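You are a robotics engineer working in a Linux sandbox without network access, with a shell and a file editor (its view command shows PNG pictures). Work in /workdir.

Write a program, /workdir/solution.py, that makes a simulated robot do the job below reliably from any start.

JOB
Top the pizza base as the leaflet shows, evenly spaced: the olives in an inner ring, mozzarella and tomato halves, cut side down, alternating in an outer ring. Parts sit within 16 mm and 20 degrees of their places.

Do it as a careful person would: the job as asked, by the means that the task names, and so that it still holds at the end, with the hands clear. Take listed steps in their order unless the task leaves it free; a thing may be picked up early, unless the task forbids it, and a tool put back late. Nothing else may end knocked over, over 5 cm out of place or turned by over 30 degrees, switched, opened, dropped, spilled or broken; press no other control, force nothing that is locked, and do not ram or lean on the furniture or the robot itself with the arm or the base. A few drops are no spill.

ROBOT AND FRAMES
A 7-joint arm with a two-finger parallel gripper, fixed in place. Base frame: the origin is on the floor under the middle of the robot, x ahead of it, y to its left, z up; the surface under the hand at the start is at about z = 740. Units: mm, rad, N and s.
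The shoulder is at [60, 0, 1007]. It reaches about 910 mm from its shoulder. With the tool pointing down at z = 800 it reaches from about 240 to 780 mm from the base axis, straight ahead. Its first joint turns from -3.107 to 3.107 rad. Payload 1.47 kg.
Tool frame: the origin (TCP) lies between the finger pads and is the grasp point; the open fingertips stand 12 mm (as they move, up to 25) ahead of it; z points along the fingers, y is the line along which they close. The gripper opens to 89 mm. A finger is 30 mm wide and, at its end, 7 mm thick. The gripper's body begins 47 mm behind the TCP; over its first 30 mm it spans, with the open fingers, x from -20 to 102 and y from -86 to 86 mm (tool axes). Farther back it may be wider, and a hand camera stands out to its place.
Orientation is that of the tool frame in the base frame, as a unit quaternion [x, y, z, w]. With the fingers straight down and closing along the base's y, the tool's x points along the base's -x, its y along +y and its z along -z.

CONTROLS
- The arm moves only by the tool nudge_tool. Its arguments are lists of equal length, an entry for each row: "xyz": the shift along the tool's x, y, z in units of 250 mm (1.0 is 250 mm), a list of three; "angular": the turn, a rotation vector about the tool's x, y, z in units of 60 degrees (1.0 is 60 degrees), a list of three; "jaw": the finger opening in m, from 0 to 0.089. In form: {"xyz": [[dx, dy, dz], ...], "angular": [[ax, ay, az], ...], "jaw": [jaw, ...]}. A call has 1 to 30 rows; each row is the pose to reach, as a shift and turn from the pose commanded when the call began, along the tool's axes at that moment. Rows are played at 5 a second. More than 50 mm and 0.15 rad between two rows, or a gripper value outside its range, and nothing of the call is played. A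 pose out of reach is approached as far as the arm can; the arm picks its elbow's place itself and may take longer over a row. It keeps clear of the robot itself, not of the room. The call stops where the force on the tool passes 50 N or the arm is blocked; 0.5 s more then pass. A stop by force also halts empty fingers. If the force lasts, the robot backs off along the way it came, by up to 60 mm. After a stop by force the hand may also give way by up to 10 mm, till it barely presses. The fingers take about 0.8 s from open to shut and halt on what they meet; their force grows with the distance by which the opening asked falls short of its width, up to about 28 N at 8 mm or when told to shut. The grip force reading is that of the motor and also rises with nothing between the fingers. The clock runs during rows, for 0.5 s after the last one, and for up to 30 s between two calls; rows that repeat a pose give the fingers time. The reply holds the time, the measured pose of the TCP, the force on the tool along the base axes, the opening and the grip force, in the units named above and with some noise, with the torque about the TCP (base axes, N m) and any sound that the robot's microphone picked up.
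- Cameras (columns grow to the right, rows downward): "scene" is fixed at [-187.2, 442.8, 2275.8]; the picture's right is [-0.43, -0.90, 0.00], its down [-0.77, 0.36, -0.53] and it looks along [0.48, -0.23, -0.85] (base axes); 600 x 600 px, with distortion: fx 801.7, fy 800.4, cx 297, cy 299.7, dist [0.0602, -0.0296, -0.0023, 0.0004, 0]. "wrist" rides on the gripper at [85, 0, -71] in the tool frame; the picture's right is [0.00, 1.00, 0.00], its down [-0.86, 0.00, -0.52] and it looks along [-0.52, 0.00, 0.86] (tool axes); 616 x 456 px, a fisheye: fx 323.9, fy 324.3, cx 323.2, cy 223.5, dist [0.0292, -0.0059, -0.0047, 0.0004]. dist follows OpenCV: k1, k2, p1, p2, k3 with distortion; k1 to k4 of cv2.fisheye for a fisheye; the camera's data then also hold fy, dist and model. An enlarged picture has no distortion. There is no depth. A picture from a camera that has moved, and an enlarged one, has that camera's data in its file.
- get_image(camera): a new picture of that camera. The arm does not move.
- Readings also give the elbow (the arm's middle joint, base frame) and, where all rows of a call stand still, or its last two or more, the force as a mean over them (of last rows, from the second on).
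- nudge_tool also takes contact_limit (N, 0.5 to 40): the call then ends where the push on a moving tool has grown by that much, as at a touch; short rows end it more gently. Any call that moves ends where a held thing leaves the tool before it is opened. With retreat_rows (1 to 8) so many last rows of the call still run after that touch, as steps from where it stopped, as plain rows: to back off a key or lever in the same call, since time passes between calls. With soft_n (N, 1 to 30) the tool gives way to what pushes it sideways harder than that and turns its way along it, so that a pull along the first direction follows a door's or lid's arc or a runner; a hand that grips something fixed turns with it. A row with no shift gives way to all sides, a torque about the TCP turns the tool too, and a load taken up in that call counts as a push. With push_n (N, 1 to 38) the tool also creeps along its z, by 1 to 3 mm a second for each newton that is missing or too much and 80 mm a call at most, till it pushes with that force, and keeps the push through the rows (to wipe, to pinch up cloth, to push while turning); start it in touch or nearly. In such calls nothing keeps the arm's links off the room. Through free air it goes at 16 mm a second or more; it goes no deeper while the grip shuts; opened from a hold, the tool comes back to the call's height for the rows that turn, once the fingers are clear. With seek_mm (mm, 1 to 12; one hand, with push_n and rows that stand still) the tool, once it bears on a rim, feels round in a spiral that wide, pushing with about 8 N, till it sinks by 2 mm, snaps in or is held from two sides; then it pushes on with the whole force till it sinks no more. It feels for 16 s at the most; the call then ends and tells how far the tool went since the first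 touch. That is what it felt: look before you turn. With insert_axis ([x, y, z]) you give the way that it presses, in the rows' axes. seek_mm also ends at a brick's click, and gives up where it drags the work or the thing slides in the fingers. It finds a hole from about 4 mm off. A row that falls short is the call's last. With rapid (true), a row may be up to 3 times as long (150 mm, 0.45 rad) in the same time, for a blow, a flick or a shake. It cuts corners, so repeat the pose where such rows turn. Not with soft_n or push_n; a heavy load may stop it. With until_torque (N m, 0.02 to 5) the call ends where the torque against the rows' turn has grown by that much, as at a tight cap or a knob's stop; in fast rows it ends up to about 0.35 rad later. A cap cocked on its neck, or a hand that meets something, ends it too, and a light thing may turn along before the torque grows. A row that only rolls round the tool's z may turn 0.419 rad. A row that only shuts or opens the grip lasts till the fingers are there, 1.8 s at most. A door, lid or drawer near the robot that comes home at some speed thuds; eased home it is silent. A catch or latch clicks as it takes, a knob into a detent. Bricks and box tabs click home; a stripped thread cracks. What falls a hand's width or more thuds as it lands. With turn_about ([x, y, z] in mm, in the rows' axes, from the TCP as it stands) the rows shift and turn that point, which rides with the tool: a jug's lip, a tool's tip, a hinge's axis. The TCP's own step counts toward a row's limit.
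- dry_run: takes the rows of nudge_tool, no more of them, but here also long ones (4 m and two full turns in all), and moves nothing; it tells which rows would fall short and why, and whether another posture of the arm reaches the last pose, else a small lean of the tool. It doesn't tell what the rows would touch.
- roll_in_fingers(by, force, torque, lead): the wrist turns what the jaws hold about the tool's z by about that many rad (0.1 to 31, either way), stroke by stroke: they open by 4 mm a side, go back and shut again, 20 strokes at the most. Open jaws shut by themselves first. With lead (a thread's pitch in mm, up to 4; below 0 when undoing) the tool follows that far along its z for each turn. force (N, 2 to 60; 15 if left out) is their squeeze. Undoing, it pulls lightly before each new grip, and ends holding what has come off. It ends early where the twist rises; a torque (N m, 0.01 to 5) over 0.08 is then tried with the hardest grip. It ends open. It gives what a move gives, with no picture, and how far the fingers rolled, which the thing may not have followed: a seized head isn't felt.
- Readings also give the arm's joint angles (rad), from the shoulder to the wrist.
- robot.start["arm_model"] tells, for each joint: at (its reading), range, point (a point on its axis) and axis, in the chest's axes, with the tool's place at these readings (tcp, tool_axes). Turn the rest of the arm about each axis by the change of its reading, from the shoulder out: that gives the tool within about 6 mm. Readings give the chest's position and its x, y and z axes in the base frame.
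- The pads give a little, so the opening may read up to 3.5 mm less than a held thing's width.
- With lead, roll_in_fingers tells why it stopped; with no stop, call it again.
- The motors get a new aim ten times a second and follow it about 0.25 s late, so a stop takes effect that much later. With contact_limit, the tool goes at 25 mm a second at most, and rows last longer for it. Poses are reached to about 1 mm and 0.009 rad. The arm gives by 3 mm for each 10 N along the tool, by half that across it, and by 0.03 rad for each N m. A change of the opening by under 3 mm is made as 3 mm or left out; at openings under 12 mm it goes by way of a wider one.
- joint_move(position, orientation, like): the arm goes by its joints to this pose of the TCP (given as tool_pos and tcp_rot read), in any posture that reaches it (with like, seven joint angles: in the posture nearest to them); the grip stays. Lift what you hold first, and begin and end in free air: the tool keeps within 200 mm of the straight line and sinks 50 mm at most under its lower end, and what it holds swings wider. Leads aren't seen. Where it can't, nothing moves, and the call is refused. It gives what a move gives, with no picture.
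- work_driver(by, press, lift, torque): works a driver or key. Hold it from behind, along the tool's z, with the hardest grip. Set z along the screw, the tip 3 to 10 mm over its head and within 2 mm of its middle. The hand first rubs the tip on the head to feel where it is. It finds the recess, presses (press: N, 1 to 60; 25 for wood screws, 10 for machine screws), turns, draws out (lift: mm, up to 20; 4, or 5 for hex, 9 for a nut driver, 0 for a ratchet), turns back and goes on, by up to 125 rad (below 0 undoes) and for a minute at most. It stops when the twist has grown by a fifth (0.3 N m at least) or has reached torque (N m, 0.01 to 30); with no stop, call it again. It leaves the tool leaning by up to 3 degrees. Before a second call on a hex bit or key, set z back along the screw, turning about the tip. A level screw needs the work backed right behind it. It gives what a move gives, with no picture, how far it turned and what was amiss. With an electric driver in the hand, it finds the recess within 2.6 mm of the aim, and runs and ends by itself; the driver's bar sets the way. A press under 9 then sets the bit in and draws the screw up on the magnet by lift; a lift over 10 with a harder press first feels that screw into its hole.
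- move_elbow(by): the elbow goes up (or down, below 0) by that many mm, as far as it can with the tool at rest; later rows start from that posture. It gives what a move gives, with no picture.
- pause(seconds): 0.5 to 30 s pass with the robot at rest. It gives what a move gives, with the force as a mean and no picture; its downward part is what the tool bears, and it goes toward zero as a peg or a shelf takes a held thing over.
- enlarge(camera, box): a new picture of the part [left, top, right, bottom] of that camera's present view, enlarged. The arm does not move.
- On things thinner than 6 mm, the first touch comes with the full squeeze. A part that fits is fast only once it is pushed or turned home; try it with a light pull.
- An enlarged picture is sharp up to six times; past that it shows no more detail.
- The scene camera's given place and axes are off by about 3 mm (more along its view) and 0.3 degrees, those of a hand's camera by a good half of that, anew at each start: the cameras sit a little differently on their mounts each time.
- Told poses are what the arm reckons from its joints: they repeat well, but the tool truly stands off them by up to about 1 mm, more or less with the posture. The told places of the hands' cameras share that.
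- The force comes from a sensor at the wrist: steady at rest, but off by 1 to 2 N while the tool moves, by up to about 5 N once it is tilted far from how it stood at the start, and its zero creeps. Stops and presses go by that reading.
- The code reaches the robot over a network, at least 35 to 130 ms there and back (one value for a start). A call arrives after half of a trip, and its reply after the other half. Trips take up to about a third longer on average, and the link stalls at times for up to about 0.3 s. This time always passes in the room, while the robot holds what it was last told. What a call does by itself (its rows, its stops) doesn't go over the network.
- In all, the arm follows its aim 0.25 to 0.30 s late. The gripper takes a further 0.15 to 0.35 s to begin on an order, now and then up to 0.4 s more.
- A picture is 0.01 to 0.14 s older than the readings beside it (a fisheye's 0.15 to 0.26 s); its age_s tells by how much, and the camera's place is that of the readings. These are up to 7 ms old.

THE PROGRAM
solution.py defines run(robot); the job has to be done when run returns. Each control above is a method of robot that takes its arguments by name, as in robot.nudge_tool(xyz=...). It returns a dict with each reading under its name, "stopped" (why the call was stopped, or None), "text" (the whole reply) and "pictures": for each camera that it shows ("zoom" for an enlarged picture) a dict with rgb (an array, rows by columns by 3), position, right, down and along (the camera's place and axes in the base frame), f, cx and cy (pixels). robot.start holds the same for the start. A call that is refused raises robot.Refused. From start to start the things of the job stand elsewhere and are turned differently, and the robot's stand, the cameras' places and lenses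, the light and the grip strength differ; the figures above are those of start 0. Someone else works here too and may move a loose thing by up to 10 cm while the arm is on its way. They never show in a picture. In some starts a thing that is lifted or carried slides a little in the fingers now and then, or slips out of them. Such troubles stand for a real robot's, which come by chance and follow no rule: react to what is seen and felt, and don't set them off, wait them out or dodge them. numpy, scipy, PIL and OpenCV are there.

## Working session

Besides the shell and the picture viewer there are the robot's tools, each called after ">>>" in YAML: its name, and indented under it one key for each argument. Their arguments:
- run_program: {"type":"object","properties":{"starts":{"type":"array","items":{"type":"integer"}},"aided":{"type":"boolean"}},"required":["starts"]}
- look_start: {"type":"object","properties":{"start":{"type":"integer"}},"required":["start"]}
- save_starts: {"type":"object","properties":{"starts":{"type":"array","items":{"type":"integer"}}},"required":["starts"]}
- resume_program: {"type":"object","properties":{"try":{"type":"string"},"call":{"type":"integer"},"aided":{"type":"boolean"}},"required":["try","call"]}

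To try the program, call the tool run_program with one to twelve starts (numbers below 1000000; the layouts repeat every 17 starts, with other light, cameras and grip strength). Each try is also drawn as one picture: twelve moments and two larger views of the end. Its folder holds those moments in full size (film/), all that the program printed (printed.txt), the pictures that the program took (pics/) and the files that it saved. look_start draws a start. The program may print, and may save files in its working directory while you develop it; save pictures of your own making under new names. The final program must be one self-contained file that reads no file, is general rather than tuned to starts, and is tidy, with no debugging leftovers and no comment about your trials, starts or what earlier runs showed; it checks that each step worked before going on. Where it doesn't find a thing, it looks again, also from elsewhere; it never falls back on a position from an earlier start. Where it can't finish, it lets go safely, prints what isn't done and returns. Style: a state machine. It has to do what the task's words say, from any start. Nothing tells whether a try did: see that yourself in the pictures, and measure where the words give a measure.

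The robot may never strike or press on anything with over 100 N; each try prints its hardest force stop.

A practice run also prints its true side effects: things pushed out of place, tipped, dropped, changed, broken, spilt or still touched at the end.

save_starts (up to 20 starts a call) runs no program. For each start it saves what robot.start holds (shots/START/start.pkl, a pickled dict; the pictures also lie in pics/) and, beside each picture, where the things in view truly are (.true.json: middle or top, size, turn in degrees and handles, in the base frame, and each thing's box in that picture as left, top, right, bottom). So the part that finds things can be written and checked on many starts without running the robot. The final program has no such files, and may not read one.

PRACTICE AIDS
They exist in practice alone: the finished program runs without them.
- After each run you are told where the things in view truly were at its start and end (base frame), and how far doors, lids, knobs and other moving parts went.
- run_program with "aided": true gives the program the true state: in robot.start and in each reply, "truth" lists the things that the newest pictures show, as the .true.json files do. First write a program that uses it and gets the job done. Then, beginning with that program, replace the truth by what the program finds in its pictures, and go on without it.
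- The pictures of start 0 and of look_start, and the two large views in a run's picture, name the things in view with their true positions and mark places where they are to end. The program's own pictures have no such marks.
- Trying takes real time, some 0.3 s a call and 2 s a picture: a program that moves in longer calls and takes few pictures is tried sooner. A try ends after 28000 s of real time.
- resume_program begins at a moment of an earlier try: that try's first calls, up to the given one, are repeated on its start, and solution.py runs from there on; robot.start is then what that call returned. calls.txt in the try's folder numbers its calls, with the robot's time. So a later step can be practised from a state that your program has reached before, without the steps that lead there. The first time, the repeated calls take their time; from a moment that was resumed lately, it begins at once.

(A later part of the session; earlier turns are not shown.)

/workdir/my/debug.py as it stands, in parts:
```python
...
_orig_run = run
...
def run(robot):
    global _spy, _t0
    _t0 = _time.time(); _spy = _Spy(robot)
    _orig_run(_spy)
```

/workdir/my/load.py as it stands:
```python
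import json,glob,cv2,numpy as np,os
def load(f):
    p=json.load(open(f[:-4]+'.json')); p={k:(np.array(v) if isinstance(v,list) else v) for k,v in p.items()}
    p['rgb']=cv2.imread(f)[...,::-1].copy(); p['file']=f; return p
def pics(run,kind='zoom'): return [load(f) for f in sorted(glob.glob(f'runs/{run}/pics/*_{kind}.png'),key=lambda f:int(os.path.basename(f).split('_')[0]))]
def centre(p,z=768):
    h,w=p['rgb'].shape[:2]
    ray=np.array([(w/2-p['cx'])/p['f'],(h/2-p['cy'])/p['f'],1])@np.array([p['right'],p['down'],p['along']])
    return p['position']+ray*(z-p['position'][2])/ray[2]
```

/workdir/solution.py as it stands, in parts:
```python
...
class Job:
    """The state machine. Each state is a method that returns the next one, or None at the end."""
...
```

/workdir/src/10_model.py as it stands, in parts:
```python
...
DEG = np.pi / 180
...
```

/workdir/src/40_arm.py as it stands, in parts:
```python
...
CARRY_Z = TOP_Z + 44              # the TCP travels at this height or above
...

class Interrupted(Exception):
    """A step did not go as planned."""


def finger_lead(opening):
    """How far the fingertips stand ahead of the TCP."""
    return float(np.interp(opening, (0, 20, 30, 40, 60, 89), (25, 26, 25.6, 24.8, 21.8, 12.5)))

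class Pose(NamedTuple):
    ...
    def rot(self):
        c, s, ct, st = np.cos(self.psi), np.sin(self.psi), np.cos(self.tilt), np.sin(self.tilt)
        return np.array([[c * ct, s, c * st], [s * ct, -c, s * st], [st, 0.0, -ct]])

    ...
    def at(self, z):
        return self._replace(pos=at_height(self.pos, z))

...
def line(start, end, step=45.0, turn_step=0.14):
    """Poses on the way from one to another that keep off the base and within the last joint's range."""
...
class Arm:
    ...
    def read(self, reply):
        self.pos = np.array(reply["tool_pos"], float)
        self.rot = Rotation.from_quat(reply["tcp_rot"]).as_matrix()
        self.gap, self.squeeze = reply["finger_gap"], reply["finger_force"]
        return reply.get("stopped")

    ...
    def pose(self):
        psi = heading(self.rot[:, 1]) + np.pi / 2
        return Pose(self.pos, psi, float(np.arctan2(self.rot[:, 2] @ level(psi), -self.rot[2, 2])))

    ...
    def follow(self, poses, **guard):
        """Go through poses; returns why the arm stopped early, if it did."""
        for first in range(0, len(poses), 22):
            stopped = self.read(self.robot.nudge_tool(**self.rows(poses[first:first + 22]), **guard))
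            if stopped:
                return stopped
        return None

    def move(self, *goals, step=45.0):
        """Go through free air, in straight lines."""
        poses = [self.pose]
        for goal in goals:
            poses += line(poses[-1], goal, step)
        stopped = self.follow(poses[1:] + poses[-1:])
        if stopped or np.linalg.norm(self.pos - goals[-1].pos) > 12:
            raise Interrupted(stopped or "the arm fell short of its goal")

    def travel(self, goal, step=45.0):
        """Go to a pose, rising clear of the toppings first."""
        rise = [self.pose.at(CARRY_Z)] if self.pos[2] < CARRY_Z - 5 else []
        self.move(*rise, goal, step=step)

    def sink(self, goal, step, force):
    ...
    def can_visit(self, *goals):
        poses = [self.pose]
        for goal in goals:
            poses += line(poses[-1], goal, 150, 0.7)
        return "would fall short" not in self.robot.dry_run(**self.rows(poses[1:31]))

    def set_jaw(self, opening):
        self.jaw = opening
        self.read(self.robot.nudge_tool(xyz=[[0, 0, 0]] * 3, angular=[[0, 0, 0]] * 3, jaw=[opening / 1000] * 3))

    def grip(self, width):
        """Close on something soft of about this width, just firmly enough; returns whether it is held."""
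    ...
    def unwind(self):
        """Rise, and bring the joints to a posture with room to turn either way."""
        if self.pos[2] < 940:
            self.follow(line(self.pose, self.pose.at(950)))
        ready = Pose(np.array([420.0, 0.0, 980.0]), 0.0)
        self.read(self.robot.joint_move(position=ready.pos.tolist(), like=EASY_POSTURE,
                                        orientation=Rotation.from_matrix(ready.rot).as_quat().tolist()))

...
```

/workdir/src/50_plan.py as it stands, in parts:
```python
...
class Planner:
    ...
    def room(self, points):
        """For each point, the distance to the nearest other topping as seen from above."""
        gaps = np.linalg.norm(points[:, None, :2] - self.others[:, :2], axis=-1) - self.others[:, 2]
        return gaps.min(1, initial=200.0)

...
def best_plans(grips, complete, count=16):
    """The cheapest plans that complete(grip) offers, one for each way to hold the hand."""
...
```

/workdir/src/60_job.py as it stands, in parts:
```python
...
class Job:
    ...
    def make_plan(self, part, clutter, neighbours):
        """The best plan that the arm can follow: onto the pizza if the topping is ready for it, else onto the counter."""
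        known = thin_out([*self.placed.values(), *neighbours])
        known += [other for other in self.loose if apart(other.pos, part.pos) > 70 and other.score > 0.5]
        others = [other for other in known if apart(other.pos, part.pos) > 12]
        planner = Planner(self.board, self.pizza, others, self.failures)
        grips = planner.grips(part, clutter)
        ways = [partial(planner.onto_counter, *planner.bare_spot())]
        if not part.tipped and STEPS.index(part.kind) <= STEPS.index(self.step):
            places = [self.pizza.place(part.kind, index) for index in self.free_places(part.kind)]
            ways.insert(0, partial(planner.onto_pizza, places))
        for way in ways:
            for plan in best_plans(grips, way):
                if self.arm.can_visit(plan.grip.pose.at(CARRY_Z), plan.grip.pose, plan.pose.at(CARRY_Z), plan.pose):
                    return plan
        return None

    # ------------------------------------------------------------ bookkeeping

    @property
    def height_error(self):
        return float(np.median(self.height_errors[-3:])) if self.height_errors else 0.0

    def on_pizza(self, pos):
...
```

```bash
cd /workdir; python3 - <<'E'
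s=open('src/40_arm.py').read()
s=s.replace('''class Interrupted(Exception):
    """A step did not go as planned."""
''','''class Interrupted(Exception):
    """A step did not go as planned."""


class FellShort(Interrupted):
    """The joints ran out of room."""
''')
s=s.replace('''        if stopped or np.linalg.norm(self.pos - goals[-1].pos) > 12:
            raise Interrupted(stopped or "the arm fell short of its goal")

    def travel(self, goal, step=45.0):
        """Go to a pose, rising clear of the toppings first."""
        rise = [self.pose.at(CARRY_Z)] if self.pos[2] < CARRY_Z - 5 else []
        self.move(*rise, goal, step=step)
''','''        if stopped:
            raise Interrupted(stopped)
        if np.linalg.norm(self.pos - goals[-1].pos) > 12 or np.trace(self.rot.T @ goals[-1].rot) < 1 + 2 * np.cos(4 * DEG):
            raise FellShort("the arm fell short of its goal")

    def travel(self, goal, step=45.0):
        """Go to a pose, rising clear of the toppings first, and by way of an easy posture if need be."""
        rise = [self.pose.at(CARRY_Z)] if self.pos[2] < CARRY_Z - 5 else []
        try:
            self.move(*rise, goal, step=step)
        except FellShort:
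            self.unwind()
            self.move(goal.at(max(goal.pos[2], CARRY_Z + 40)), goal, step=step)
''')
open('src/40_arm.py','w').write(s)
s=open('src/60_job.py').read()
s=s.replace('''        for way in ways:
            for plan in best_plans(grips, way):
                if self.arm.can_visit(plan.grip.pose.at(CARRY_Z), plan.grip.pose, plan.pose.at(CARRY_Z), plan.pose):
                    return plan
        return None
''','''        for way in ways:
            plans = best_plans(grips, way)
            if plans and not self.can_follow(plans[0]):
                self.arm.unwind()
            for plan in filter(self.can_follow, plans):
                return plan
        return None

    def can_follow(self, plan):
        start, goal = plan.grip.pose, plan.pose
        return self.arm.can_visit(start.at(CARRY_Z), start, start.at(CARRY_Z), goal.at(CARRY_Z), goal)
''')
open('src/60_job.py','w').write(s)
E
grep -n "stopped" runs/021_start106/printed.txt | grep -v "force on the tool" | head
```

```text
311:      #509 t=822.1 rows 12 lim None z=831.4 F=[-0.2, 0.2, -0.8] jaw 23.0 gap 22.8 sq 0.1 stopped in row 7: the held thing left the tool; the commanded pose is now the measured one
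312:recover: stopped in row 7: the held thing left the tool; the commanded pose is now the measured one
```

```bash
cd /workdir; sed -i 's/self.move(goal.at(max(goal.pos\[2\], CARRY_Z + 40)), goal, step=step)/self.move(goal, step=step)/' src/40_arm.py
cat > my/drop.py <<'E'
_rng = np.random.default_rng()
_carry = Job.carry
def carry(self):
    arm = self.arm
    if _rng.random() < 0.3 and self.upsets < 9:
        goal = self.plan.pose.at(CARRY_Z)
        poses = line(arm.pose, arm.pose.at(CARRY_Z), 30); poses += line(poses[-1], goal, 30)
        k = int(_rng.integers(1, len(poses) + 1)); poses = poses[:k + 2][:22]
        rows = arm.rows(poses); rows['jaw'] = [j + (0.009 if i >= k - 2 else 0) for i, j in enumerate(rows['jaw'])]
        arm.read(arm.robot.nudge_tool(**rows)); arm.set_jaw(arm.jaw + 9)
        print('DROP', self.target.kind.name, arm.pos.round())
        raise Interrupted('test drop')
    return _carry(self)
Job.carry = carry
E
cat > my/build.sh <<'E'
#!/bin/bash
cd /workdir; cat src/*.py > solution.py
[ -n "$1" ] && cat my/debug.py >> solution.py
[ "$1" = drop ] && cat my/drop.py >> solution.py
python3 -c "import solution" && wc -l solution.py
E
# keep the tail of printed output short
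python3 - <<'E'
s=open('/workdir/my/debug.py').read()
s=s.replace("    _orig_run(_spy)\n","    _orig_run(_spy)\n    print('\\n' * 2500)\n")
open('/workdir/my/debug.py','w').write(s)
E
cat > my/sum.sh <<'E'
#!/bin/bash
for d in /workdir/runs/$1_*; do f=$d/printed.txt; echo "== $(basename $d) picks $(grep -c '^\[pick' $f) maxsq $(grep -oE 'sq [0-9.]+' $f | sort -k2 -n | tail -1)"; grep -vE "^\s+(#|dry)|^\[|^    (errs|plan|fit|pizza|board)|^$|test drop" $f | cut -c1-110; done
E
chmod +x my/*.sh; my/build.sh drop
```

```text
1330 solution.py
```

>>> run_program:
  starts: [110,112,113,114,116,117]
  aided: true

```text
start 110: the program ran to its end; ended at 1326 s after 856 calls; force stops 0; side effects: none; picture: runs/022_start110/film.png
truly, at the start (base frame, mm): pizza base middle [605.0, -20.0, 764.0], turned -90.0 degrees; black olive middle [577.0, -239.0, 767.0], turned -90.0 degrees; black olive middle [573.0, -298.0, 767.0], turned -23.0 degrees; black olive middle [577.0, -359.0, 767.0], turned 44.0 degrees; black olive middle [633.0, -241.0, 767.0], turned 111.0 degrees; black olive middle [637.0, -302.0, 767.0], turned 178.0 degrees; black olive middle [634.0, -359.0, 767.0], turned -115.0 degrees; mozzarella ball middle [655.0, 320.0, 769.0], turned -90.0 degrees; mozzarella ball middle [651.0, 262.0, 769.0], turned -23.0 degrees; mozzarella ball middle [655.0, 201.0, 769.0], turned 44.0 degrees; mozzarella ball middle [711.0, 319.0, 769.0], turned 111.0 degrees; mozzarella ball middle [715.0, 258.0, 769.0], turned 178.0 degrees; mozzarella ball middle [711.0, 201.0, 769.0], turned -115.0 degrees; cherry tomato half middle [420.0, 282.0, 750.0], turned 25.0 degrees; cherry tomato half middle [495.0, 289.0, 768.0], turned -159.0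 degrees; cherry tomato half middle [423.0, 212.0, 750.0], turned -157.0 degrees
truly, at the end (base frame, mm): pizza base middle [605.0, -20.0, 764.0], turned -90.0 degrees; black olive middle [607.0, -62.0, 774.0], turned -90.0 degrees; black olive middle [607.0, 20.0, 774.0], turned 90.0 degrees; black olive middle [642.0, -1.0, 774.0], turned 30.0 degrees; black olive middle [569.0, 0.0, 774.0], turned 150.0 degrees; black olive middle [570.0, -43.0, 774.0], turned -149.0 degrees; black olive middle [643.0, -42.0, 774.0], turned -30.0 degrees; mozzarella ball middle [651.0, 55.0, 776.0], turned -120.0 degrees; mozzarella ball middle [693.0, -20.0, 776.0], turned 9.0 degrees; mozzarella ball middle [518.0, -20.0, 776.0], turned 9.0 degrees; mozzarella ball middle [562.0, 55.0, 779.0], turned 122.0 degrees; mozzarella ball middle [650.0, -96.0, 776.0], turned 124.0 degrees; mozzarella ball middle [560.0, -96.0, 779.0], turned 129.0 degrees; cherry tomato half middle [529.0, -63.0, 775.0], turned -39.0 degrees; cherry tomato half middle [529.0, 26.0, 775.0], turned 151.0 degrees; cherry tomato half middle [684.0, 21.0, 775.0], turned -179.0 degrees

start 112: the program ran to its end; ended at 1378 s after 892 calls; force stops 0; side effects: none; picture: runs/022_start112/film.png
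truly, at the start (base frame, mm): pizza base middle [605.0, -70.0, 764.0], turned -90.0 degrees; black olive middle [577.0, -289.0, 767.0], turned -90.0 degrees; black olive middle [573.0, -348.0, 767.0], turned -23.0 degrees; black olive middle [577.0, -409.0, 767.0], turned 44.0 degrees; black olive middle [633.0, -291.0, 767.0], turned 111.0 degrees; black olive middle [637.0, -352.0, 767.0], turned 178.0 degrees; black olive middle [634.0, -409.0, 767.0], turned -115.0 degrees; mozzarella ball middle [655.0, 270.0, 769.0], turned -90.0 degrees; mozzarella ball middle [651.0, 212.0, 769.0], turned -23.0 degrees; mozzarella ball middle [655.0, 151.0, 769.0], turned 44.0 degrees; mozzarella ball middle [711.0, 269.0, 769.0], turned 111.0 degrees; mozzarella ball middle [715.0, 208.0, 769.0], turned 178.0 degrees; mozzarella ball middle [711.0, 151.0, 769.0], turned -115.0 degrees; cherry tomato half middle [476.0, 225.0, 768.0], turned 129.0 degrees; cherry tomato half middle [395.0, 196.0, 750.0], turned -42.0 degrees; cherry tomato half middle [421.0, 100.0, 750.0], turned -163.0 degrees
truly, at the end (base frame, mm): pizza base middle [605.0, -70.0, 764.0], turned -90.0 degrees; black olive middle [643.0, -50.0, 774.0], turned 30.0 degrees; black olive middle [606.0, -114.0, 774.0], turned -90.0 degrees; black olive middle [604.0, -29.0, 774.0], turned 90.0 degrees; black olive middle [569.0, -49.0, 774.0], turned 151.0 degrees; black olive middle [570.0, -92.0, 774.0], turned -150.0 degrees; black olive middle [641.0, -92.0, 774.0], turned -29.0 degrees; mozzarella ball middle [650.0, 5.0, 776.0], turned -120.0 degrees; mozzarella ball middle [693.0, -71.0, 776.0], turned 1.0 degrees; mozzarella ball middle [517.0, -71.0, 776.0], turned 4.0 degrees; mozzarella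 ball middle [563.0, -146.0, 776.0], turned 57.0 degrees; mozzarella ball middle [650.0, -147.0, 776.0], turned 124.0 degrees; mozzarella ball middle [555.0, 7.0, 776.0], turned 104.0 degrees; cherry tomato half middle [682.0, -26.0, 775.0], turned 161.0 degrees; cherry tomato half middle [681.0, -115.0, 775.0], turned -81.0 degrees; cherry tomato half middle [530.0, -27.0, 775.0], turned -98.0 degrees

start 113: the program ran to its end; ended at 1847 s after 1204 calls; force stops 0; side effects: none; picture: runs/022_start113/film.png
truly, at the start (base frame, mm): pizza base middle [655.0, -20.0, 764.0], turned -90.0 degrees; black olive middle [627.0, -239.0, 767.0], turned -90.0 degrees; black olive middle [623.0, -298.0, 767.0], turned -23.0 degrees; black olive middle [627.0, -359.0, 767.0], turned 44.0 degrees; black olive middle [683.0, -241.0, 767.0], turned 111.0 degrees; black olive middle [687.0, -302.0, 767.0], turned 178.0 degrees; black olive middle [684.0, -359.0, 767.0], turned -115.0 degrees; mozzarella ball middle [705.0, 320.0, 769.0], turned -90.0 degrees; mozzarella ball middle [701.0, 262.0, 769.0], turned -23.0 degrees; mozzarella ball middle [705.0, 201.0, 769.0], turned 44.0 degrees; mozzarella ball middle [761.0, 319.0, 769.0], turned 111.0 degrees; mozzarella ball middle [765.0, 258.0, 769.0], turned 178.0 degrees; mozzarella ball middle [761.0, 201.0, 769.0], turned -115.0 degrees; cherry tomato half middle [473.0, 263.0, 750.0], turned -14.0 degrees; cherry tomato half middle [458.0, 316.0, 750.0], turned -155.0 degrees; cherry tomato half middle [451.0, 186.0, 750.0], turned 112.0 degrees
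truly, at the end (base frame, mm): pizza base middle [655.0, -20.0, 764.0], turned -90.0 degrees; black olive middle [695.0, -44.0, 774.0], turned -30.0 degrees; black olive middle [691.0, -1.0, 774.0], turned 29.0 degrees; black olive middle [656.0, 21.0, 774.0], turned 90.0 degrees; black olive middle [619.0, -1.0, 774.0], turned 150.0 degrees; black olive middle [619.0, -42.0, 774.0], turned -150.0 degrees; black olive middle [656.0, -67.0, 774.0], turned -87.0 degrees; mozzarella ball middle [701.0, 56.0, 776.0], turned -123.0 degrees; mozzarella ball middle [699.0, -97.0, 776.0], turned -59.0 degrees; mozzarella ball middle [744.0, -23.0, 777.0], turned 168.0 degrees; mozzarella ball middle [611.0, 55.0, 776.0], turned 117.0 degrees; mozzarella ball middle [568.0, -22.0, 776.0], turned 180.0 degrees; mozzarella ball middle [612.0, -97.0, 776.0], turned -111.0 degrees; cherry tomato half middle [732.0, 24.0, 775.0], turned -74.0 degrees; cherry tomato half middle [731.0, -66.0, 775.0], turned -77.0 degrees; cherry tomato half middle [580.0, 24.0, 775.0], turned 108.0 degrees

start 114: the program ran to its end; ended at 1132 s after 726 calls; force stops 0; side effects: none; picture: runs/022_start114/film.png
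truly, at the start (base frame, mm): pizza base middle [605.0, 30.0, 764.0], turned -90.0 degrees; black olive middle [577.0, -189.0, 767.0], turned -90.0 degrees; black olive middle [573.0, -248.0, 767.0], turned -23.0 degrees; black olive middle [577.0, -309.0, 767.0], turned 44.0 degrees; black olive middle [633.0, -191.0, 767.0], turned 111.0 degrees; black olive middle [637.0, -252.0, 767.0], turned 178.0 degrees; black olive middle [634.0, -309.0, 767.0], turned -115.0 degrees; mozzarella ball middle [655.0, 370.0, 769.0], turned -90.0 degrees; mozzarella ball middle [651.0, 312.0, 769.0], turned -23.0 degrees; mozzarella ball middle [655.0, 251.0, 769.0], turned 44.0 degrees; mozzarella ball middle [711.0, 369.0, 769.0], turned 111.0 degrees; mozzarella ball middle [715.0, 308.0, 769.0], turned 178.0 degrees; mozzarella ball middle [711.0, 251.0, 769.0], turned -115.0 degrees; cherry tomato half middle [499.0, 370.0, 768.0], turned -90.0 degrees; cherry tomato half middle [495.0, 312.0, 768.0], turned -23.0 degrees; cherry tomato half middle [427.0, 269.0, 750.0], turned -43.0 degrees
truly, at the end (base frame, mm): pizza base middle [605.0, 30.0, 764.0], turned -90.0 degrees; black olive middle [604.0, -13.0, 774.0], turned -89.0 degrees; black olive middle [604.0, 73.0, 774.0], turned 90.0 degrees; black olive middle [641.0, 51.0, 774.0], turned 30.0 degrees; black olive middle [568.0, 51.0, 774.0], turned 150.0 degrees; black olive middle [568.0, 9.0, 774.0], turned -149.0 degrees; black olive middle [639.0, 9.0, 774.0], turned -30.0 degrees; mozzarella ball middle [648.0, 107.0, 776.0], turned -116.0 degrees; mozzarella ball middle [648.0, -47.0, 776.0], turned -59.0 degrees; mozzarella ball middle [559.0, 106.0, 776.0], turned -64.0 degrees; mozzarella ball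 middle [560.0, -45.0, 776.0], turned 61.0 degrees; mozzarella ball middle [515.0, 31.0, 776.0], turned 179.0 degrees; mozzarella ball middle [692.0, 30.0, 776.0], turned -172.0 degrees; cherry tomato half middle [681.0, 75.0, 775.0], turned -114.0 degrees; cherry tomato half middle [528.0, -14.0, 775.0], turned -78.0 degrees; cherry tomato half middle [529.0, 74.0, 775.0], turned -81.0 degrees

start 116: the program ran to its end; ended at 2611 s after 1617 calls; force stops 0; side effects: none; picture: runs/022_start116/film.png
truly, at the start (base frame, mm): pizza base middle [655.0, -70.0, 764.0], turned -90.0 degrees; black olive middle [627.0, -290.0, 767.0], turned -90.0 degrees; black olive middle [623.0, -348.0, 767.0], turned -23.0 degrees; black olive middle [627.0, -409.0, 767.0], turned 44.0 degrees; black olive middle [683.0, -292.0, 767.0], turned 111.0 degrees; black olive middle [687.0, -352.0, 767.0], turned 178.0 degrees; black olive middle [684.0, -409.0, 767.0], turned -115.0 degrees; mozzarella ball middle [705.0, 270.0, 769.0], turned -90.0 degrees; mozzarella ball middle [701.0, 212.0, 769.0], turned -23.0 degrees; mozzarella ball middle [705.0, 151.0, 769.0], turned 44.0 degrees; mozzarella ball middle [761.0, 269.0, 769.0], turned 111.0 degrees; mozzarella ball middle [765.0, 208.0, 769.0], turned 178.0 degrees; mozzarella ball middle [761.0, 150.0, 769.0], turned -115.0 degrees; cherry tomato half middle [552.0, 253.0, 768.0], turned 93.0 degrees; cherry tomato half middle [445.0, 256.0, 750.0], turned 126.0 degrees; cherry tomato half middle [451.0, 111.0, 750.0], turned 176.0 degrees
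truly, at the end (base frame, mm): pizza base middle [655.0, -70.0, 764.0], turned -90.0 degrees; black olive middle [659.0, -27.0, 774.0], turned 90.0 degrees; black olive middle [693.0, -89.0, 774.0], turned -30.0 degrees; black olive middle [694.0, -48.0, 774.0], turned 30.0 degrees; black olive middle [621.0, -48.0, 774.0], turned 150.0 degrees; black olive middle [621.0, -92.0, 774.0], turned -151.0 degrees; black olive middle [656.0, -112.0, 774.0], turned -90.0 degrees; mozzarella ball middle [701.0, 6.0, 776.0], turned -118.0 degrees; mozzarella ball middle [699.0, -138.0, 776.0], turned -51.0 degrees; mozzarella ball middle [569.0, -71.0, 776.0], turned 36.0 degrees; mozzarella ball middle [603.0, 5.0, 776.0], turned 112.0 degrees; mozzarella ball middle [744.0, -70.0, 776.0], turned 178.0 degrees; mozzarella ball middle [629.0, 15.0, 776.0], turned -140.0 degrees; cherry tomato half middle [733.0, -27.0, 775.0], turned 71.0 degrees; cherry tomato half middle [582.0, -112.0, 775.0], turned 75.0 degrees; cherry tomato half middle [733.0, -116.0, 775.0], turned 176.0 degrees

start 117: the program ran to its end; ended at 1989 s after 1374 calls; force stops 0; side effects: none; picture: runs/022_start117/film.png
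truly, at the start (base frame, mm): pizza base middle [605.0, -70.0, 764.0], turned -90.0 degrees; black olive middle [577.0, -289.0, 767.0], turned -90.0 degrees; black olive middle [573.0, -348.0, 767.0], turned -23.0 degrees; black olive middle [577.0, -409.0, 767.0], turned 44.0 degrees; black olive middle [633.0, -291.0, 767.0], turned 111.0 degrees; black olive middle [637.0, -352.0, 767.0], turned 178.0 degrees; black olive middle [634.0, -409.0, 767.0], turned -115.0 degrees; mozzarella ball middle [655.0, 270.0, 769.0], turned -90.0 degrees; mozzarella ball middle [651.0, 212.0, 769.0], turned -23.0 degrees; mozzarella ball middle [655.0, 151.0, 769.0], turned 44.0 degrees; mozzarella ball middle [711.0, 269.0, 769.0], turned 111.0 degrees; mozzarella ball middle [715.0, 208.0, 769.0], turned 178.0 degrees; mozzarella ball middle [711.0, 151.0, 769.0], turned -115.0 degrees; cherry tomato half middle [414.0, 233.0, 750.0], turned -147.0 degrees; cherry tomato half middle [495.0, 212.0, 768.0], turned -23.0 degrees; cherry tomato half middle [403.0, 110.0, 750.0], turned 140.0 degrees
truly, at the end (base frame, mm): pizza base middle [605.0, -70.0, 764.0], turned -90.0 degrees; black olive middle [605.0, -113.0, 774.0], turned -90.0 degrees; black olive middle [604.0, -29.0, 774.0], turned 90.0 degrees; black olive middle [643.0, -51.0, 774.0], turned 30.0 degrees; black olive middle [567.0, -51.0, 774.0], turned 150.0 degrees; black olive middle [570.0, -93.0, 774.0], turned -150.0 degrees; black olive middle [639.0, -93.0, 774.0], turned -30.0 degrees; mozzarella ball middle [561.0, 6.0, 776.0], turned -63.0 degrees; mozzarella ball middle [693.0, -73.0, 776.0], turned -7.0 degrees; mozzarella ball middle [518.0, -73.0, 776.0], turned 1.0 degrees; mozzarella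 ball middle [651.0, 5.0, 776.0], turned 62.0 degrees; mozzarella ball middle [650.0, -149.0, 776.0], turned 122.0 degrees; mozzarella ball middle [562.0, -148.0, 776.0], turned 92.0 degrees; cherry tomato half middle [414.0, 233.0, 750.0], turned -147.0 degrees; cherry tomato half middle [496.0, 212.0, 768.0], turned -23.0 degrees; cherry tomato half middle [403.0, 110.0, 750.0], turned 140.0 degrees
```

```bash
cd /workdir; for d in runs/022_*; do f=$d/printed.txt; echo "== $(basename $d) picks $(grep -c '^\[pick' $f) drops $(grep -c DROP $f) maxsq $(grep -oE 'sq [0-9.]+' $f | sort -k2 -n | tail -1)"; grep -vE "^\s+(#|dry)|^\[|^    (errs|plan|fit|pizza|board)|^$|test drop|DROP" $f | cut -c1-90 | sed -E 's/ at \[.*//; s/row [0-9]+//' | sort | uniq -c; done
```

```text
== 022_start110 picks 27 drops 7 maxsq sq 10.1
      1 The pizza is topped.
      1 tomato half: the fingers did not meet the ground where they should
== 022_start112 picks 28 drops 7 maxsq sq 6.9
      1 The pizza is topped.
      3 olive: the fingers did not meet the ground where they should
== 022_start113 picks 46 drops 9 maxsq sq 9.5
      1 The pizza is topped.
      1 mozzarella ball: it is no longer where it was
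      2 mozzarella ball: the fingers did not meet the ground where they should
      1 tomato half: it is no longer where it was
     11 tomato half: the fingers did not meet the ground where they should
== 022_start114 picks 24 drops 4 maxsq sq 11.3
      1 The pizza is topped.
      2 mozzarella ball: the fingers did not meet the ground where they should
== 022_start116 picks 36 drops 5 maxsq sq 9.1
      1 Not done: 2 x mozzarella ball not in place.
     13 put_down: something is in the way
== 022_start117 picks 70 drops 7 maxsq sq 9.6
      1 Not done: 3 x tomato half not in place.
      2 mozzarella ball: it is no longer where it was
     46 mozzarella ball: the fingers did not meet the ground where they should
```

```bash
cd /workdir; grep -E "DROP|fit|plan|^[a-z]|placed" runs/022_start116/printed.txt | awk '/DROP mozz/{f=1} f' | cut -c1-170 | head -50
```

```text
DROP mozzarella ball [590. -47. 832.]
carry: test drop
    pizza (array([660., -68., 765.]), 0) placed 7 loose [('t', 453, 107, 87), ('t', 448, 258, 85), ('t', 605, 271, 84), ('t', 604, 150, 83), ('t', 552, 255, 82), ('t', 60
    pizza (array([658.2, -69.8, 765. ]), -90) placed 7 loose [('t', 453, 107, 87), ('t', 448, 258, 85), ('t', 605, 271, 84), ('t', 604, 150, 83), ('t', 552, 255, 82), ('t
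    fit mozzarella ball [707.1 271.1 770.4] sc 0.71 lean 0 yaw 90 foot 759.4 err [2.1 1.1 1.4] tilt 0 yaw -90.0
    plan 5.5 grip 2.3 psi 60 tilt 0 w 28.4 m 5 slack 2.5 held [ 4.   0.  17.2] stretch 623 -> [702.   6. 765.] psi 30 tilt 0 z 793.2
    fit mozzarella ball [703.5   6.6 778.6] sc 0.79 lean 0 yaw 63 foot 767.6 err [2.5 0.6 2.6] tilt 0 yaw -118.0
    fit mozzarella ball [707.1 151.7 771.1] sc 0.69 lean 0 yaw 37 foot 760.1 err [2.1 0.7 2.1] tilt 0 yaw 44.0
    plan 3.6 grip 0.4 psi 30 tilt 0 w 28.4 m 5 slack 2.5 held [ 0.   0.  17.2] stretch 589 -> [570. -70. 765.] psi -7 tilt 0 z 793.2
DROP mozzarella ball [647.  53. 831.]
carry: test drop
    pizza (array([660., -68., 765.]), 0) placed 8 loose [('t', 454, 106, 88), ('t', 447, 257, 84), ('t', 552, 255, 83), ('t', 605, 270, 83), ('t', 605, 150, 82), ('m', 64
    pizza (array([658.3, -69.7, 765. ]), -90) placed 8 loose [('t', 454, 106, 88), ('t', 447, 257, 84), ('t', 552, 255, 83), ('t', 605, 270, 83), ('t', 605, 150, 82), ('t
    fit mozzarella ball [766.7 209.4 770.9] sc 0.66 lean 0 yaw 0 foot 759.9 err [1.7 1.4 1.9] tilt 0 yaw 178.0
    plan 6.4 grip 2.3 psi 15 tilt 9 w 28.4 m 5 slack 1.8 held [ 0.2  0.  18.8] stretch 620 -> [746. -70. 765.] psi 15 tilt 9 z 794.5
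    fit mozzarella ball [746.3 -69.8 778.5] sc 0.83 lean 0 yaw -10 foot 767.5 err [2.3 0.2 2.5] tilt 0 yaw 178.0
    fit mozzarella ball [703.1 212.8 771.1] sc 0.72 lean 0 yaw 154 foot 760.1 err [2.1 0.8 2.1] tilt 0 yaw -23.0
    plan 3.3 grip 0.1 psi -15 tilt 0 w 28.4 m 5 slack 2.5 held [ 0.   0.  17.2] stretch 602 -> [ 702. -146.  765.] psi -49 tilt 0 z 793.2
DROP mozzarella ball [ 700. -146.  833.]
carry: test drop
    pizza (array([660., -68., 765.]), 0) placed 9 loose [('t', 453, 106, 88), ('t', 448, 258, 86), ('t', 604, 150, 84), ('t', 606, 270, 82), ('t', 609, 210, 82), ('t', 55
    pizza (array([658.3, -69.4, 765. ]), -90) placed 9 loose [('t', 453, 106, 88), ('t', 448, 258, 86), ('t', 604, 150, 84), ('t', 606, 270, 82), ('t', 609, 210, 82), ('t
    fit mozzarella ball [ 701.7 -137.3  778.3] sc 0.83 lean 0 yaw 130 foot 767.3 err [2.7 0.7 2.3] tilt 0 yaw -51.0
    fit mozzarella ball [692.3 163.2 772.4] sc 0.68 lean 0 yaw 110 foot 761.4 err [2.3 0.2 3.4] tilt 180 yaw -36.0
    plan 6.7 grip 2.7 psi -30 tilt 0 w 28.4 m 5 slack 2.5 held [-8.  -0.  17.2] stretch 583 -> [570. -69. 765.] psi 40 tilt 0 z 793.2
    fit mozzarella ball [571.4 -71.  779.5] sc 0.78 lean 0 yaw -7 foot 768.5 err [ 2.4 -0.   3.5] tilt 180 yaw 36.0
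    fit tomato half [607.1 270.5 769.2] sc 0.88 lean 0 yaw 0 foot 759.2 
    fit tomato half [610.7 209.3 768.5] sc 0.83 lean 0 yaw 0 foot 758.5 
    fit tomato half [606.9 151.8 770. ] sc 0.83 lean 0 yaw 0 foot 760.0 
    fit tomato half [553.8 254.8 769. ] sc 0.86 lean 0 yaw 0 foot 759.0 err [1.8 1.8 1. ] tilt 0 yaw 93.0
    fit tomato half [447.  256.8 750.7] sc 0.88 lean 0 yaw 0 foot 740.7 err [2.  0.8 0.7] tilt 0 yaw 126.0
    fit tomato half [451.7 113.3 750.7] sc 0.84 lean 0 yaw 0 foot 740.7 err [0.7 2.3 0.7] tilt 0 yaw 176.0
    pizza (array([660., -68., 765.]), 0) placed 11 loose [('t', 450, 103, 93), ('t', 609, 149, 85), ('t', 443, 259, 85), ('t', 608, 271, 79), ('t', 552, 255, 67), ('t', 6
    pizza (array([658.5, -69.3, 765. ]), -90) placed 11 loose [('t', 450, 103, 93), ('t', 609, 149, 85), ('t', 443, 259, 85), ('t', 608, 271, 79), ('t', 552, 255, 67), ('
    fit tomato half [607.3 269.9 769.3] sc 0.85 lean 0 yaw 1 foot 759.3 
    fit tomato half [610.6 209.2 769.1] sc 0.84 lean 0 yaw -6 foot 759.1 
    fit tomato half [607.5 151.4 768.8] sc 0.83 lean 0 yaw 0 foot 758.8 
    fit tomato half [553.8 254.5 769. ] sc 0.86 lean 0 yaw 2 foot 759.0 err [1.8 1.5 1. ] tilt 0 yaw 93.0
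    fit tomato half [446.7 257.3 750. ] sc 0.87 lean 0 yaw 3 foot 740.0 err [ 1.7  1.3 -0. ] tilt 0 yaw 126.0
    fit tomato half [451.6 113.5 750.1] sc 0.86 lean 0 yaw 0 foot 740.1 err [0.6 2.5 0.1] tilt 0 yaw 176.0
    pizza (array([660., -68., 765.]), 0) placed 11 loose [('t', 553, 253, 100), ('t', 609, 208, 99), ('t', 606, 151, 96), ('t', 606, 270, 92), ('t', 451, 245, 91), ('t', 
    pizza (array([659.2, -69.3, 765. ]), -90) placed 11 loose [('t', 553, 253, 100), ('t', 609, 208, 99), ('t', 606, 151, 96), ('t', 606, 270, 92), ('t', 451, 245, 91), (
    fit tomato half [607.1 269.8 769.3] sc 0.87 lean 0 yaw 0 foot 759.3 
    fit tomato half [610.4 209.8 769. ] sc 0.84 lean 0 yaw 0 foot 759.0 
    fit tomato half [607.4 151.3 769.3] sc 0.82 lean 0 yaw 0 foot 759.3 
    fit tomato half [553.5 254.4 768.7] sc 0.88 lean 0 yaw 0 foot 758.7 err [1.5 1.4 0.7] tilt 0 yaw 93.0
    fit tomato half [446.8 257.1 750.2] sc 0.87 lean 0 yaw 0 foot 740.2 err [1.8 1.1 0.2] tilt 0 yaw 126.0
    fit tomato half [451.5 113.1 750.7] sc 0.84 lean 0 yaw 2 foot 740.7 err [0.5 2.1 0.7] tilt 0 yaw 176.0
    pizza (array([660., -68., 765.]), 0) placed 11 loose [('t', 447, 246, 103), ('t', 551, 254, 97), ('t', 607, 209, 96), ('t', 604, 151, 94), ('t', 453, 108, 89), ('t', 
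    pizza (array([658.2, -69.1, 765. ]), -90) placed 11 loose [('t', 447, 246, 103), ('t', 551, 254, 97), ('t', 607, 209, 96), ('t', 604, 151, 94), ('t', 453, 108, 89), (
```

```bash
cd /workdir; grep -nE "DROP|fit|plan|^[a-z]|placed|lim [13]" runs/022_start117/printed.txt | awk '/did not meet/{n++} n>=0' | grep -B14 -A22 -m1 "did not meet" | cut -c1-170
```

```text
256:carry: test drop
263:    pizza (array([604., -72., 765.]), 0) placed 9 loose [('t', 554, 147, 82), ('t', 405, 103, 82), ('t', 556, 266, 73), ('m', 684, 157, 67), ('t', 492, 209, 67), ('t'
265:    pizza (array([604.4, -72.9, 765. ]), -90) placed 9 loose [('t', 554, 147, 82), ('t', 405, 103, 82), ('t', 556, 266, 73), ('m', 684, 157, 67), ('t', 492, 209, 67),
267:    fit mozzarella ball [685.  158.  769.9] sc 0.76 lean 0 yaw 87 foot 758.9 err [-1.  -3.   0.9] tilt 0 yaw 89.0
269:    plan 3.7 grip 0.4 psi 75 tilt 0 w 28.4 m 5 slack 2.5 held [ 0.   0.  17.2] stretch 569 -> [648.   3. 765.] psi 48 tilt 0 z 793.2
270:      #520 t=801.7 rows 18 lim 3.0 z=789.0 F=[0.5, 0.2, -0.4] jaw 38.4 gap 38.4 sq 0.1 
271:      #521 t=804.8 rows 22 lim 1.5 z=782.2 F=[0.3, 0.0, 0.1] jaw 38.4 gap 38.4 sq 0.1 stopped in row 13: the force on the tool changed by as much as was asked; the co
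277:      #527 t=814.6 rows 10 lim 3.0 z=802.5 F=[0.5, 0.0, -0.5] jaw 25.2 gap 28.4 sq 7.7 
278:      #528 t=818.4 rows 21 lim 1.5 z=792.5 F=[0.2, 0.2, -0.1] jaw 25.2 gap 28.4 sq 7.5 stopped in row 16: the force on the tool changed by as much as was asked; the c
281:    fit mozzarella ball [649.6   3.1 777.1] sc 0.82 lean 0 yaw 60 foot 766.1 err [-1.4 -1.9  1.1] tilt 0 yaw 62.0
283:    fit mozzarella ball [634.   90.1 767.2] sc 0.78 lean 0 yaw 104 foot 756.2 err [-1.  -0.9  2.2] tilt 180 yaw 139.0
285:    plan 9.5 grip 6.0 psi 90 tilt 0 w 28.4 m 5 slack 2.5 held [ 0.   0.  17.2] stretch 506 -> [ 560. -149.  765.] psi 46 tilt 0 z 793.2
286:      #547 t=842.1 rows 18 lim 3.0 z=787.6 F=[0.5, -0.1, 1.3] jaw 38.4 gap 38.1 sq 0.1 
287:      #548 t=843.4 rows 22 lim 1.5 z=787.6 F=[0.6, 0.3, 0.3] jaw 38.4 gap 38.1 sq 0.1 stopped in row 3: the force on the tool changed by as much as was asked; the com
288:mozzarella ball: the fingers did not meet the ground where they should
292:    fit mozzarella ball [654.8 267.7 769.1] sc 0.77 lean 0 yaw 93 foot 758.1 err [-0.2 -2.3  0.1] tilt 0 yaw -90.0
294:    plan 4.2 grip 1.0 psi 60 tilt 0 w 28.4 m 5 slack 2.5 held [-4.  -0.  17.2] stretch 580 -> [ 560. -149.  765.] psi 27 tilt 0 z 793.2
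295:      #561 t=861.4 rows 18 lim 3.0 z=788.4 F=[0.2, -0.1, -0.4] jaw 38.4 gap 38.4 sq 0.0 
296:      #562 t=864.3 rows 22 lim 1.5 z=782.3 F=[0.3, 0.0, 0.2] jaw 38.4 gap 38.4 sq 0.4 stopped in row 12: the force on the tool changed by as much as was asked; the co
300:DROP mozzarella ball [620. 103. 832.]
301:carry: test drop
307:    pizza (array([604., -72., 765.]), 0) placed 10 loose [('t', 554, 147, 84), ('t', 405, 102, 82), ('t', 557, 265, 71), ('t', 561, 206, 68), ('t', 492, 210, 66), ('t
309:    pizza (array([604.6, -73. , 765. ]), -90) placed 10 loose [('t', 554, 147, 84), ('t', 405, 102, 82), ('t', 557, 265, 71), ('t', 561, 206, 68), ('t', 492, 210, 66)
311:    fit mozzarella ball [634.   88.9 767.1] sc 0.77 lean 0 yaw 104 foot 756.1 err [-1.  -2.1  2.1] tilt 180 yaw 139.0
313:    plan 14.8 grip 9.8 psi 60 tilt 0 w 28.4 m 5 slack 2.5 held [-4.  -0.  17.2] stretch 508 -> [ 561. -149.  765.] psi 16 tilt 0 z 793.2
314:      #604 t=928.9 rows 19 lim 3.0 z=790.3 F=[-0.2, 0.0, 0.9] jaw 38.4 gap 38.4 sq 0.9 stopped in row 19: the force on the tool changed by as much as was asked; the c
315:mozzarella ball: the fingers did not meet the ground where they should
319:    fit mozzarella ball [639.  179.6 768.9] sc 0.74 lean 0 yaw 96 foot 757.9 err [ 0.  -2.4 -0.1] tilt 0 yaw -87.0
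321:    plan 5.6 grip 0.5 psi 0 tilt 0 w 28.4 m 5 slack 2.5 held [-4.   0.  17.2] stretch 535 -> [561.   3. 765.] psi 24 tilt 0 z 793.2
322:      #617 t=946.0 rows 18 lim 3.0 z=788.1 F=[-0.1, -0.2, -0.4] jaw 38.4 gap 38.4 sq 0.0 
323:      #618 t=948.5 rows 22 lim 1.5 z=782.2 F=[0.2, -0.5, 0.2] jaw 38.4 gap 38.8 sq 0.1 stopped in row 10: the force on the tool changed by as much as was asked; the c
327:DROP mozzarella ball [575.  30. 833.]
328:carry: test drop
335:    pizza (array([608., -72., 765.]), 0) placed 10 loose [('t', 554, 147, 82), ('t', 404, 102, 80), ('t', 557, 265, 73), ('t', 561, 206, 67), ('t', 493, 211, 67), ('m
337:    pizza (array([604.6, -72.7, 765. ]), -90) placed 10 loose [('t', 554, 147, 82), ('t', 404, 102, 80), ('t', 557, 265, 73), ('t', 561, 206, 67), ('t', 493, 211, 67)
339:    fit mozzarella ball [601.6  93.5 764.6] sc 0.79 lean 0 yaw 113 foot 753.6 err [-0.4 -2.5 -0.4] tilt 0 yaw -73.0
341:    plan 15.3 grip 11.7 psi -75 tilt 0 w 28.4 m 5 slack 2.5 held [ 0.   0.  17.2] stretch 474 -> [561.   4. 765.] psi -68 tilt 0 z 793.2
```

```bash
cd /workdir; cat > my/v_last.py <<'E'
import sys,glob,re; sys.path[:0]=['.','my']
from load import *
# usage: RUN:x,y,half ... -> nearest top zoom pictures, last one
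ims=[]
for a in sys.argv[1:]:
    run,rest=a.split(':'); x,y,size=map(float,rest.split(','))
    fs=sorted(glob.glob(f'runs/{run}/pics/*_zoom.png'),key=lambda f:int(os.path.basename(f).split('_')[0]))
    for f in fs[::-1]:
        p=json.load(open(f[:-4]+'.json'))
        if np.hypot(p['position'][0]-x,p['position'][1]-y)<30 and abs(p['position'][2]-768-size)<40:
            ims.append(cv2.resize(cv2.imread(f),(500,500))); print(f); break
while len(ims)%3: ims.append(ims[0]*0)
cv2.imwrite('my/m0.png',np.vstack([np.hstack(ims[i:i+3]) for i in range(0,len(ims),3)]))
E
python3 my/v_last.py 022_start116:645,-70,310 022_start117:634,90,160 022_start117:601,93,160 022_start110:562,55,160 022_start110:590,-20,310 022_start113:640,-20,310; grep -B4 "tomato half: the fingers" runs/022_start113/printed.txt | grep -E "plan|lim" | cut -c1-130 | head -16;  grep -E "fit tomato.*lean [1-9]" runs/022_start113/printed.txt | sort | uniq | head
```

```text
runs/022_start116/pics/1690_zoom.png
runs/022_start117/pics/1325_zoom.png
runs/022_start117/pics/1283_zoom.png
runs/022_start110/pics/682_zoom.png
runs/022_start110/pics/917_zoom.png
runs/022_start113/pics/1271_zoom.png
    plan 37.9 grip 23.9 psi 137 tilt -38 w 26.2 m 5 slack 1.8 held [ 3.4 -0.6 23.1] stretch 455 -> [419.  20. 740.] psi 90 tilt 63
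      #812 t=1239.7 rows 22 lim 3.0 z=777.3 F=[-2.9, 0.7, 2.5] jaw 36.2 gap 36.0 sq 0.0 
      #813 t=1240.9 rows 22 lim 1.5 z=776.6 F=[-2.5, 1.1, 0.7] jaw 36.2 gap 36.0 sq 0.1 stopped in row 3: the force on the tool ch
    plan 75.7 grip 30.6 psi 60 tilt 0 w 26.2 m 5 slack 6.5 held [-8.  -0.  22.3] stretch 519 -> [415.  20. 740.] psi 90 tilt 43 z 
      #934 t=1442.7 rows 14 lim 3.0 z=805.0 F=[-0.1, 0.4, 0.2] jaw 36.2 gap 36.7 sq 0.1 stopped in row 13: the force on the tool c
    plan 91.4 grip 48.5 psi 60 tilt -13 w 26.2 m 5 slack 1.8 held [-7.2  0.  22.5] stretch 549 -> [415.  20. 740.] psi 90 tilt 33 
      #947 t=1461.0 rows 13 lim 3.0 z=802.1 F=[-0.4, 0.5, 0.7] jaw 36.2 gap 36.7 sq 0.1 stopped in row 13: the force on the tool c
    plan 97.6 grip 54.8 psi 90 tilt -13 w 26.2 m 3 slack 2.4 held [-3.2  0.  22.2] stretch 514 -> [415.  20. 740.] psi 90 tilt 33 
      #960 t=1479.7 rows 13 lim 3.0 z=804.4 F=[-0.8, 0.8, 0.6] jaw 32.2 gap 32.4 sq 0.0 stopped in row 13: the force on the tool c
    plan 98.5 grip 53.5 psi 60 tilt 0 w 26.2 m 5 slack 6.5 held [-8.  -0.  22.3] stretch 519 -> [415.  20. 740.] psi 90 tilt 43 z 
      #973 t=1498.4 rows 14 lim 3.0 z=801.7 F=[0.1, 0.5, 0.6] jaw 36.2 gap 36.0 sq 0.1 stopped in row 14: the force on the tool ch
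    plan 103.1 grip 58.1 psi 90 tilt 0 w 26.2 m 3 slack 6.5 held [-4.   0.  22.3] stretch 515 -> [415.  20. 740.] psi 90 tilt 43 z
      #986 t=1517.1 rows 14 lim 3.0 z=803.8 F=[0.2, 0.5, 0.4] jaw 32.2 gap 32.4 sq 0.1 stopped in row 14: the force on the tool ch
    plan 107.3 grip 57.7 psi -30 tilt 0 w 26.2 m 5 slack 6.5 held [ 4.  -0.  22.3] stretch 512 -> [415.  20. 740.] psi 90 tilt -38
      #999 t=1535.5 rows 14 lim 3.0 z=804.4 F=[-0.1, 0.2, 0.7] jaw 36.2 gap 36.0 sq 0.0 stopped in row 14: the force on the tool c
    plan 109.0 grip 65.1 psi 60 tilt 13 w 26.2 m 5 slack 5.1 held [-8.8  0.  22.2] stretch 494 -> [415.  20. 740.] psi 90 tilt 58 
    fit tomato half [419.2  17.7 745.8] sc 1.02 lean 136 yaw 22 foot 734.9 err [ 2.2 -0.3 -5.2] tilt 135 yaw 126.0
    fit tomato half [479.1 324.1 746.4] sc 0.87 lean 134 yaw 130 foot 735.4 err [ 1.1 -0.9 -4.6] tilt 135 yaw -89.0
    fit tomato half [479.4 323.9 746.2] sc 0.93 lean 135 yaw 9 foot 735.2 err [ 1.4 -1.1 -4.8] tilt 135 yaw -89.0
    fit tomato half [479.5 323.8 746.3] sc 0.88 lean 136 yaw 9 foot 735.3 err [ 1.5 -1.2 -4.7] tilt 135 yaw -89.0
    fit tomato half [648.3 -41.5 771.2] sc 0.95 lean 180 yaw 0 foot 761.2 err [-0.7 -1.5 -3.8] tilt 180 yaw -56.0
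    fit tomato half [648.6 -41.3 771. ] sc 0.94 lean 180 yaw 0 foot 761.0 err [-0.4 -1.3 -4. ] tilt 180 yaw -56.0
    fit tomato half [648.6 -41.4 770.7] sc 0.95 lean 180 yaw 0 foot 760.7 err [-0.4 -1.4 -4.3] tilt 180 yaw -56.0
    fit tomato half [648.6 -41.5 770.5] sc 0.94 lean 180 yaw 0 foot 760.5 err [-0.4 -1.5 -4.5] tilt 180 yaw -56.0
    fit tomato half [648.6 -41.7 770.2] sc 0.95 lean 180 yaw 0 foot 760.2 err [-0.4 -1.7 -4.8] tilt 180 yaw -56.0
    fit tomato half [648.6 -41.7 771. ] sc 0.93 lean 180 yaw 0 foot 761.0 err [-0.4 -1.7 -4. ] tilt 180 yaw -56.0
```

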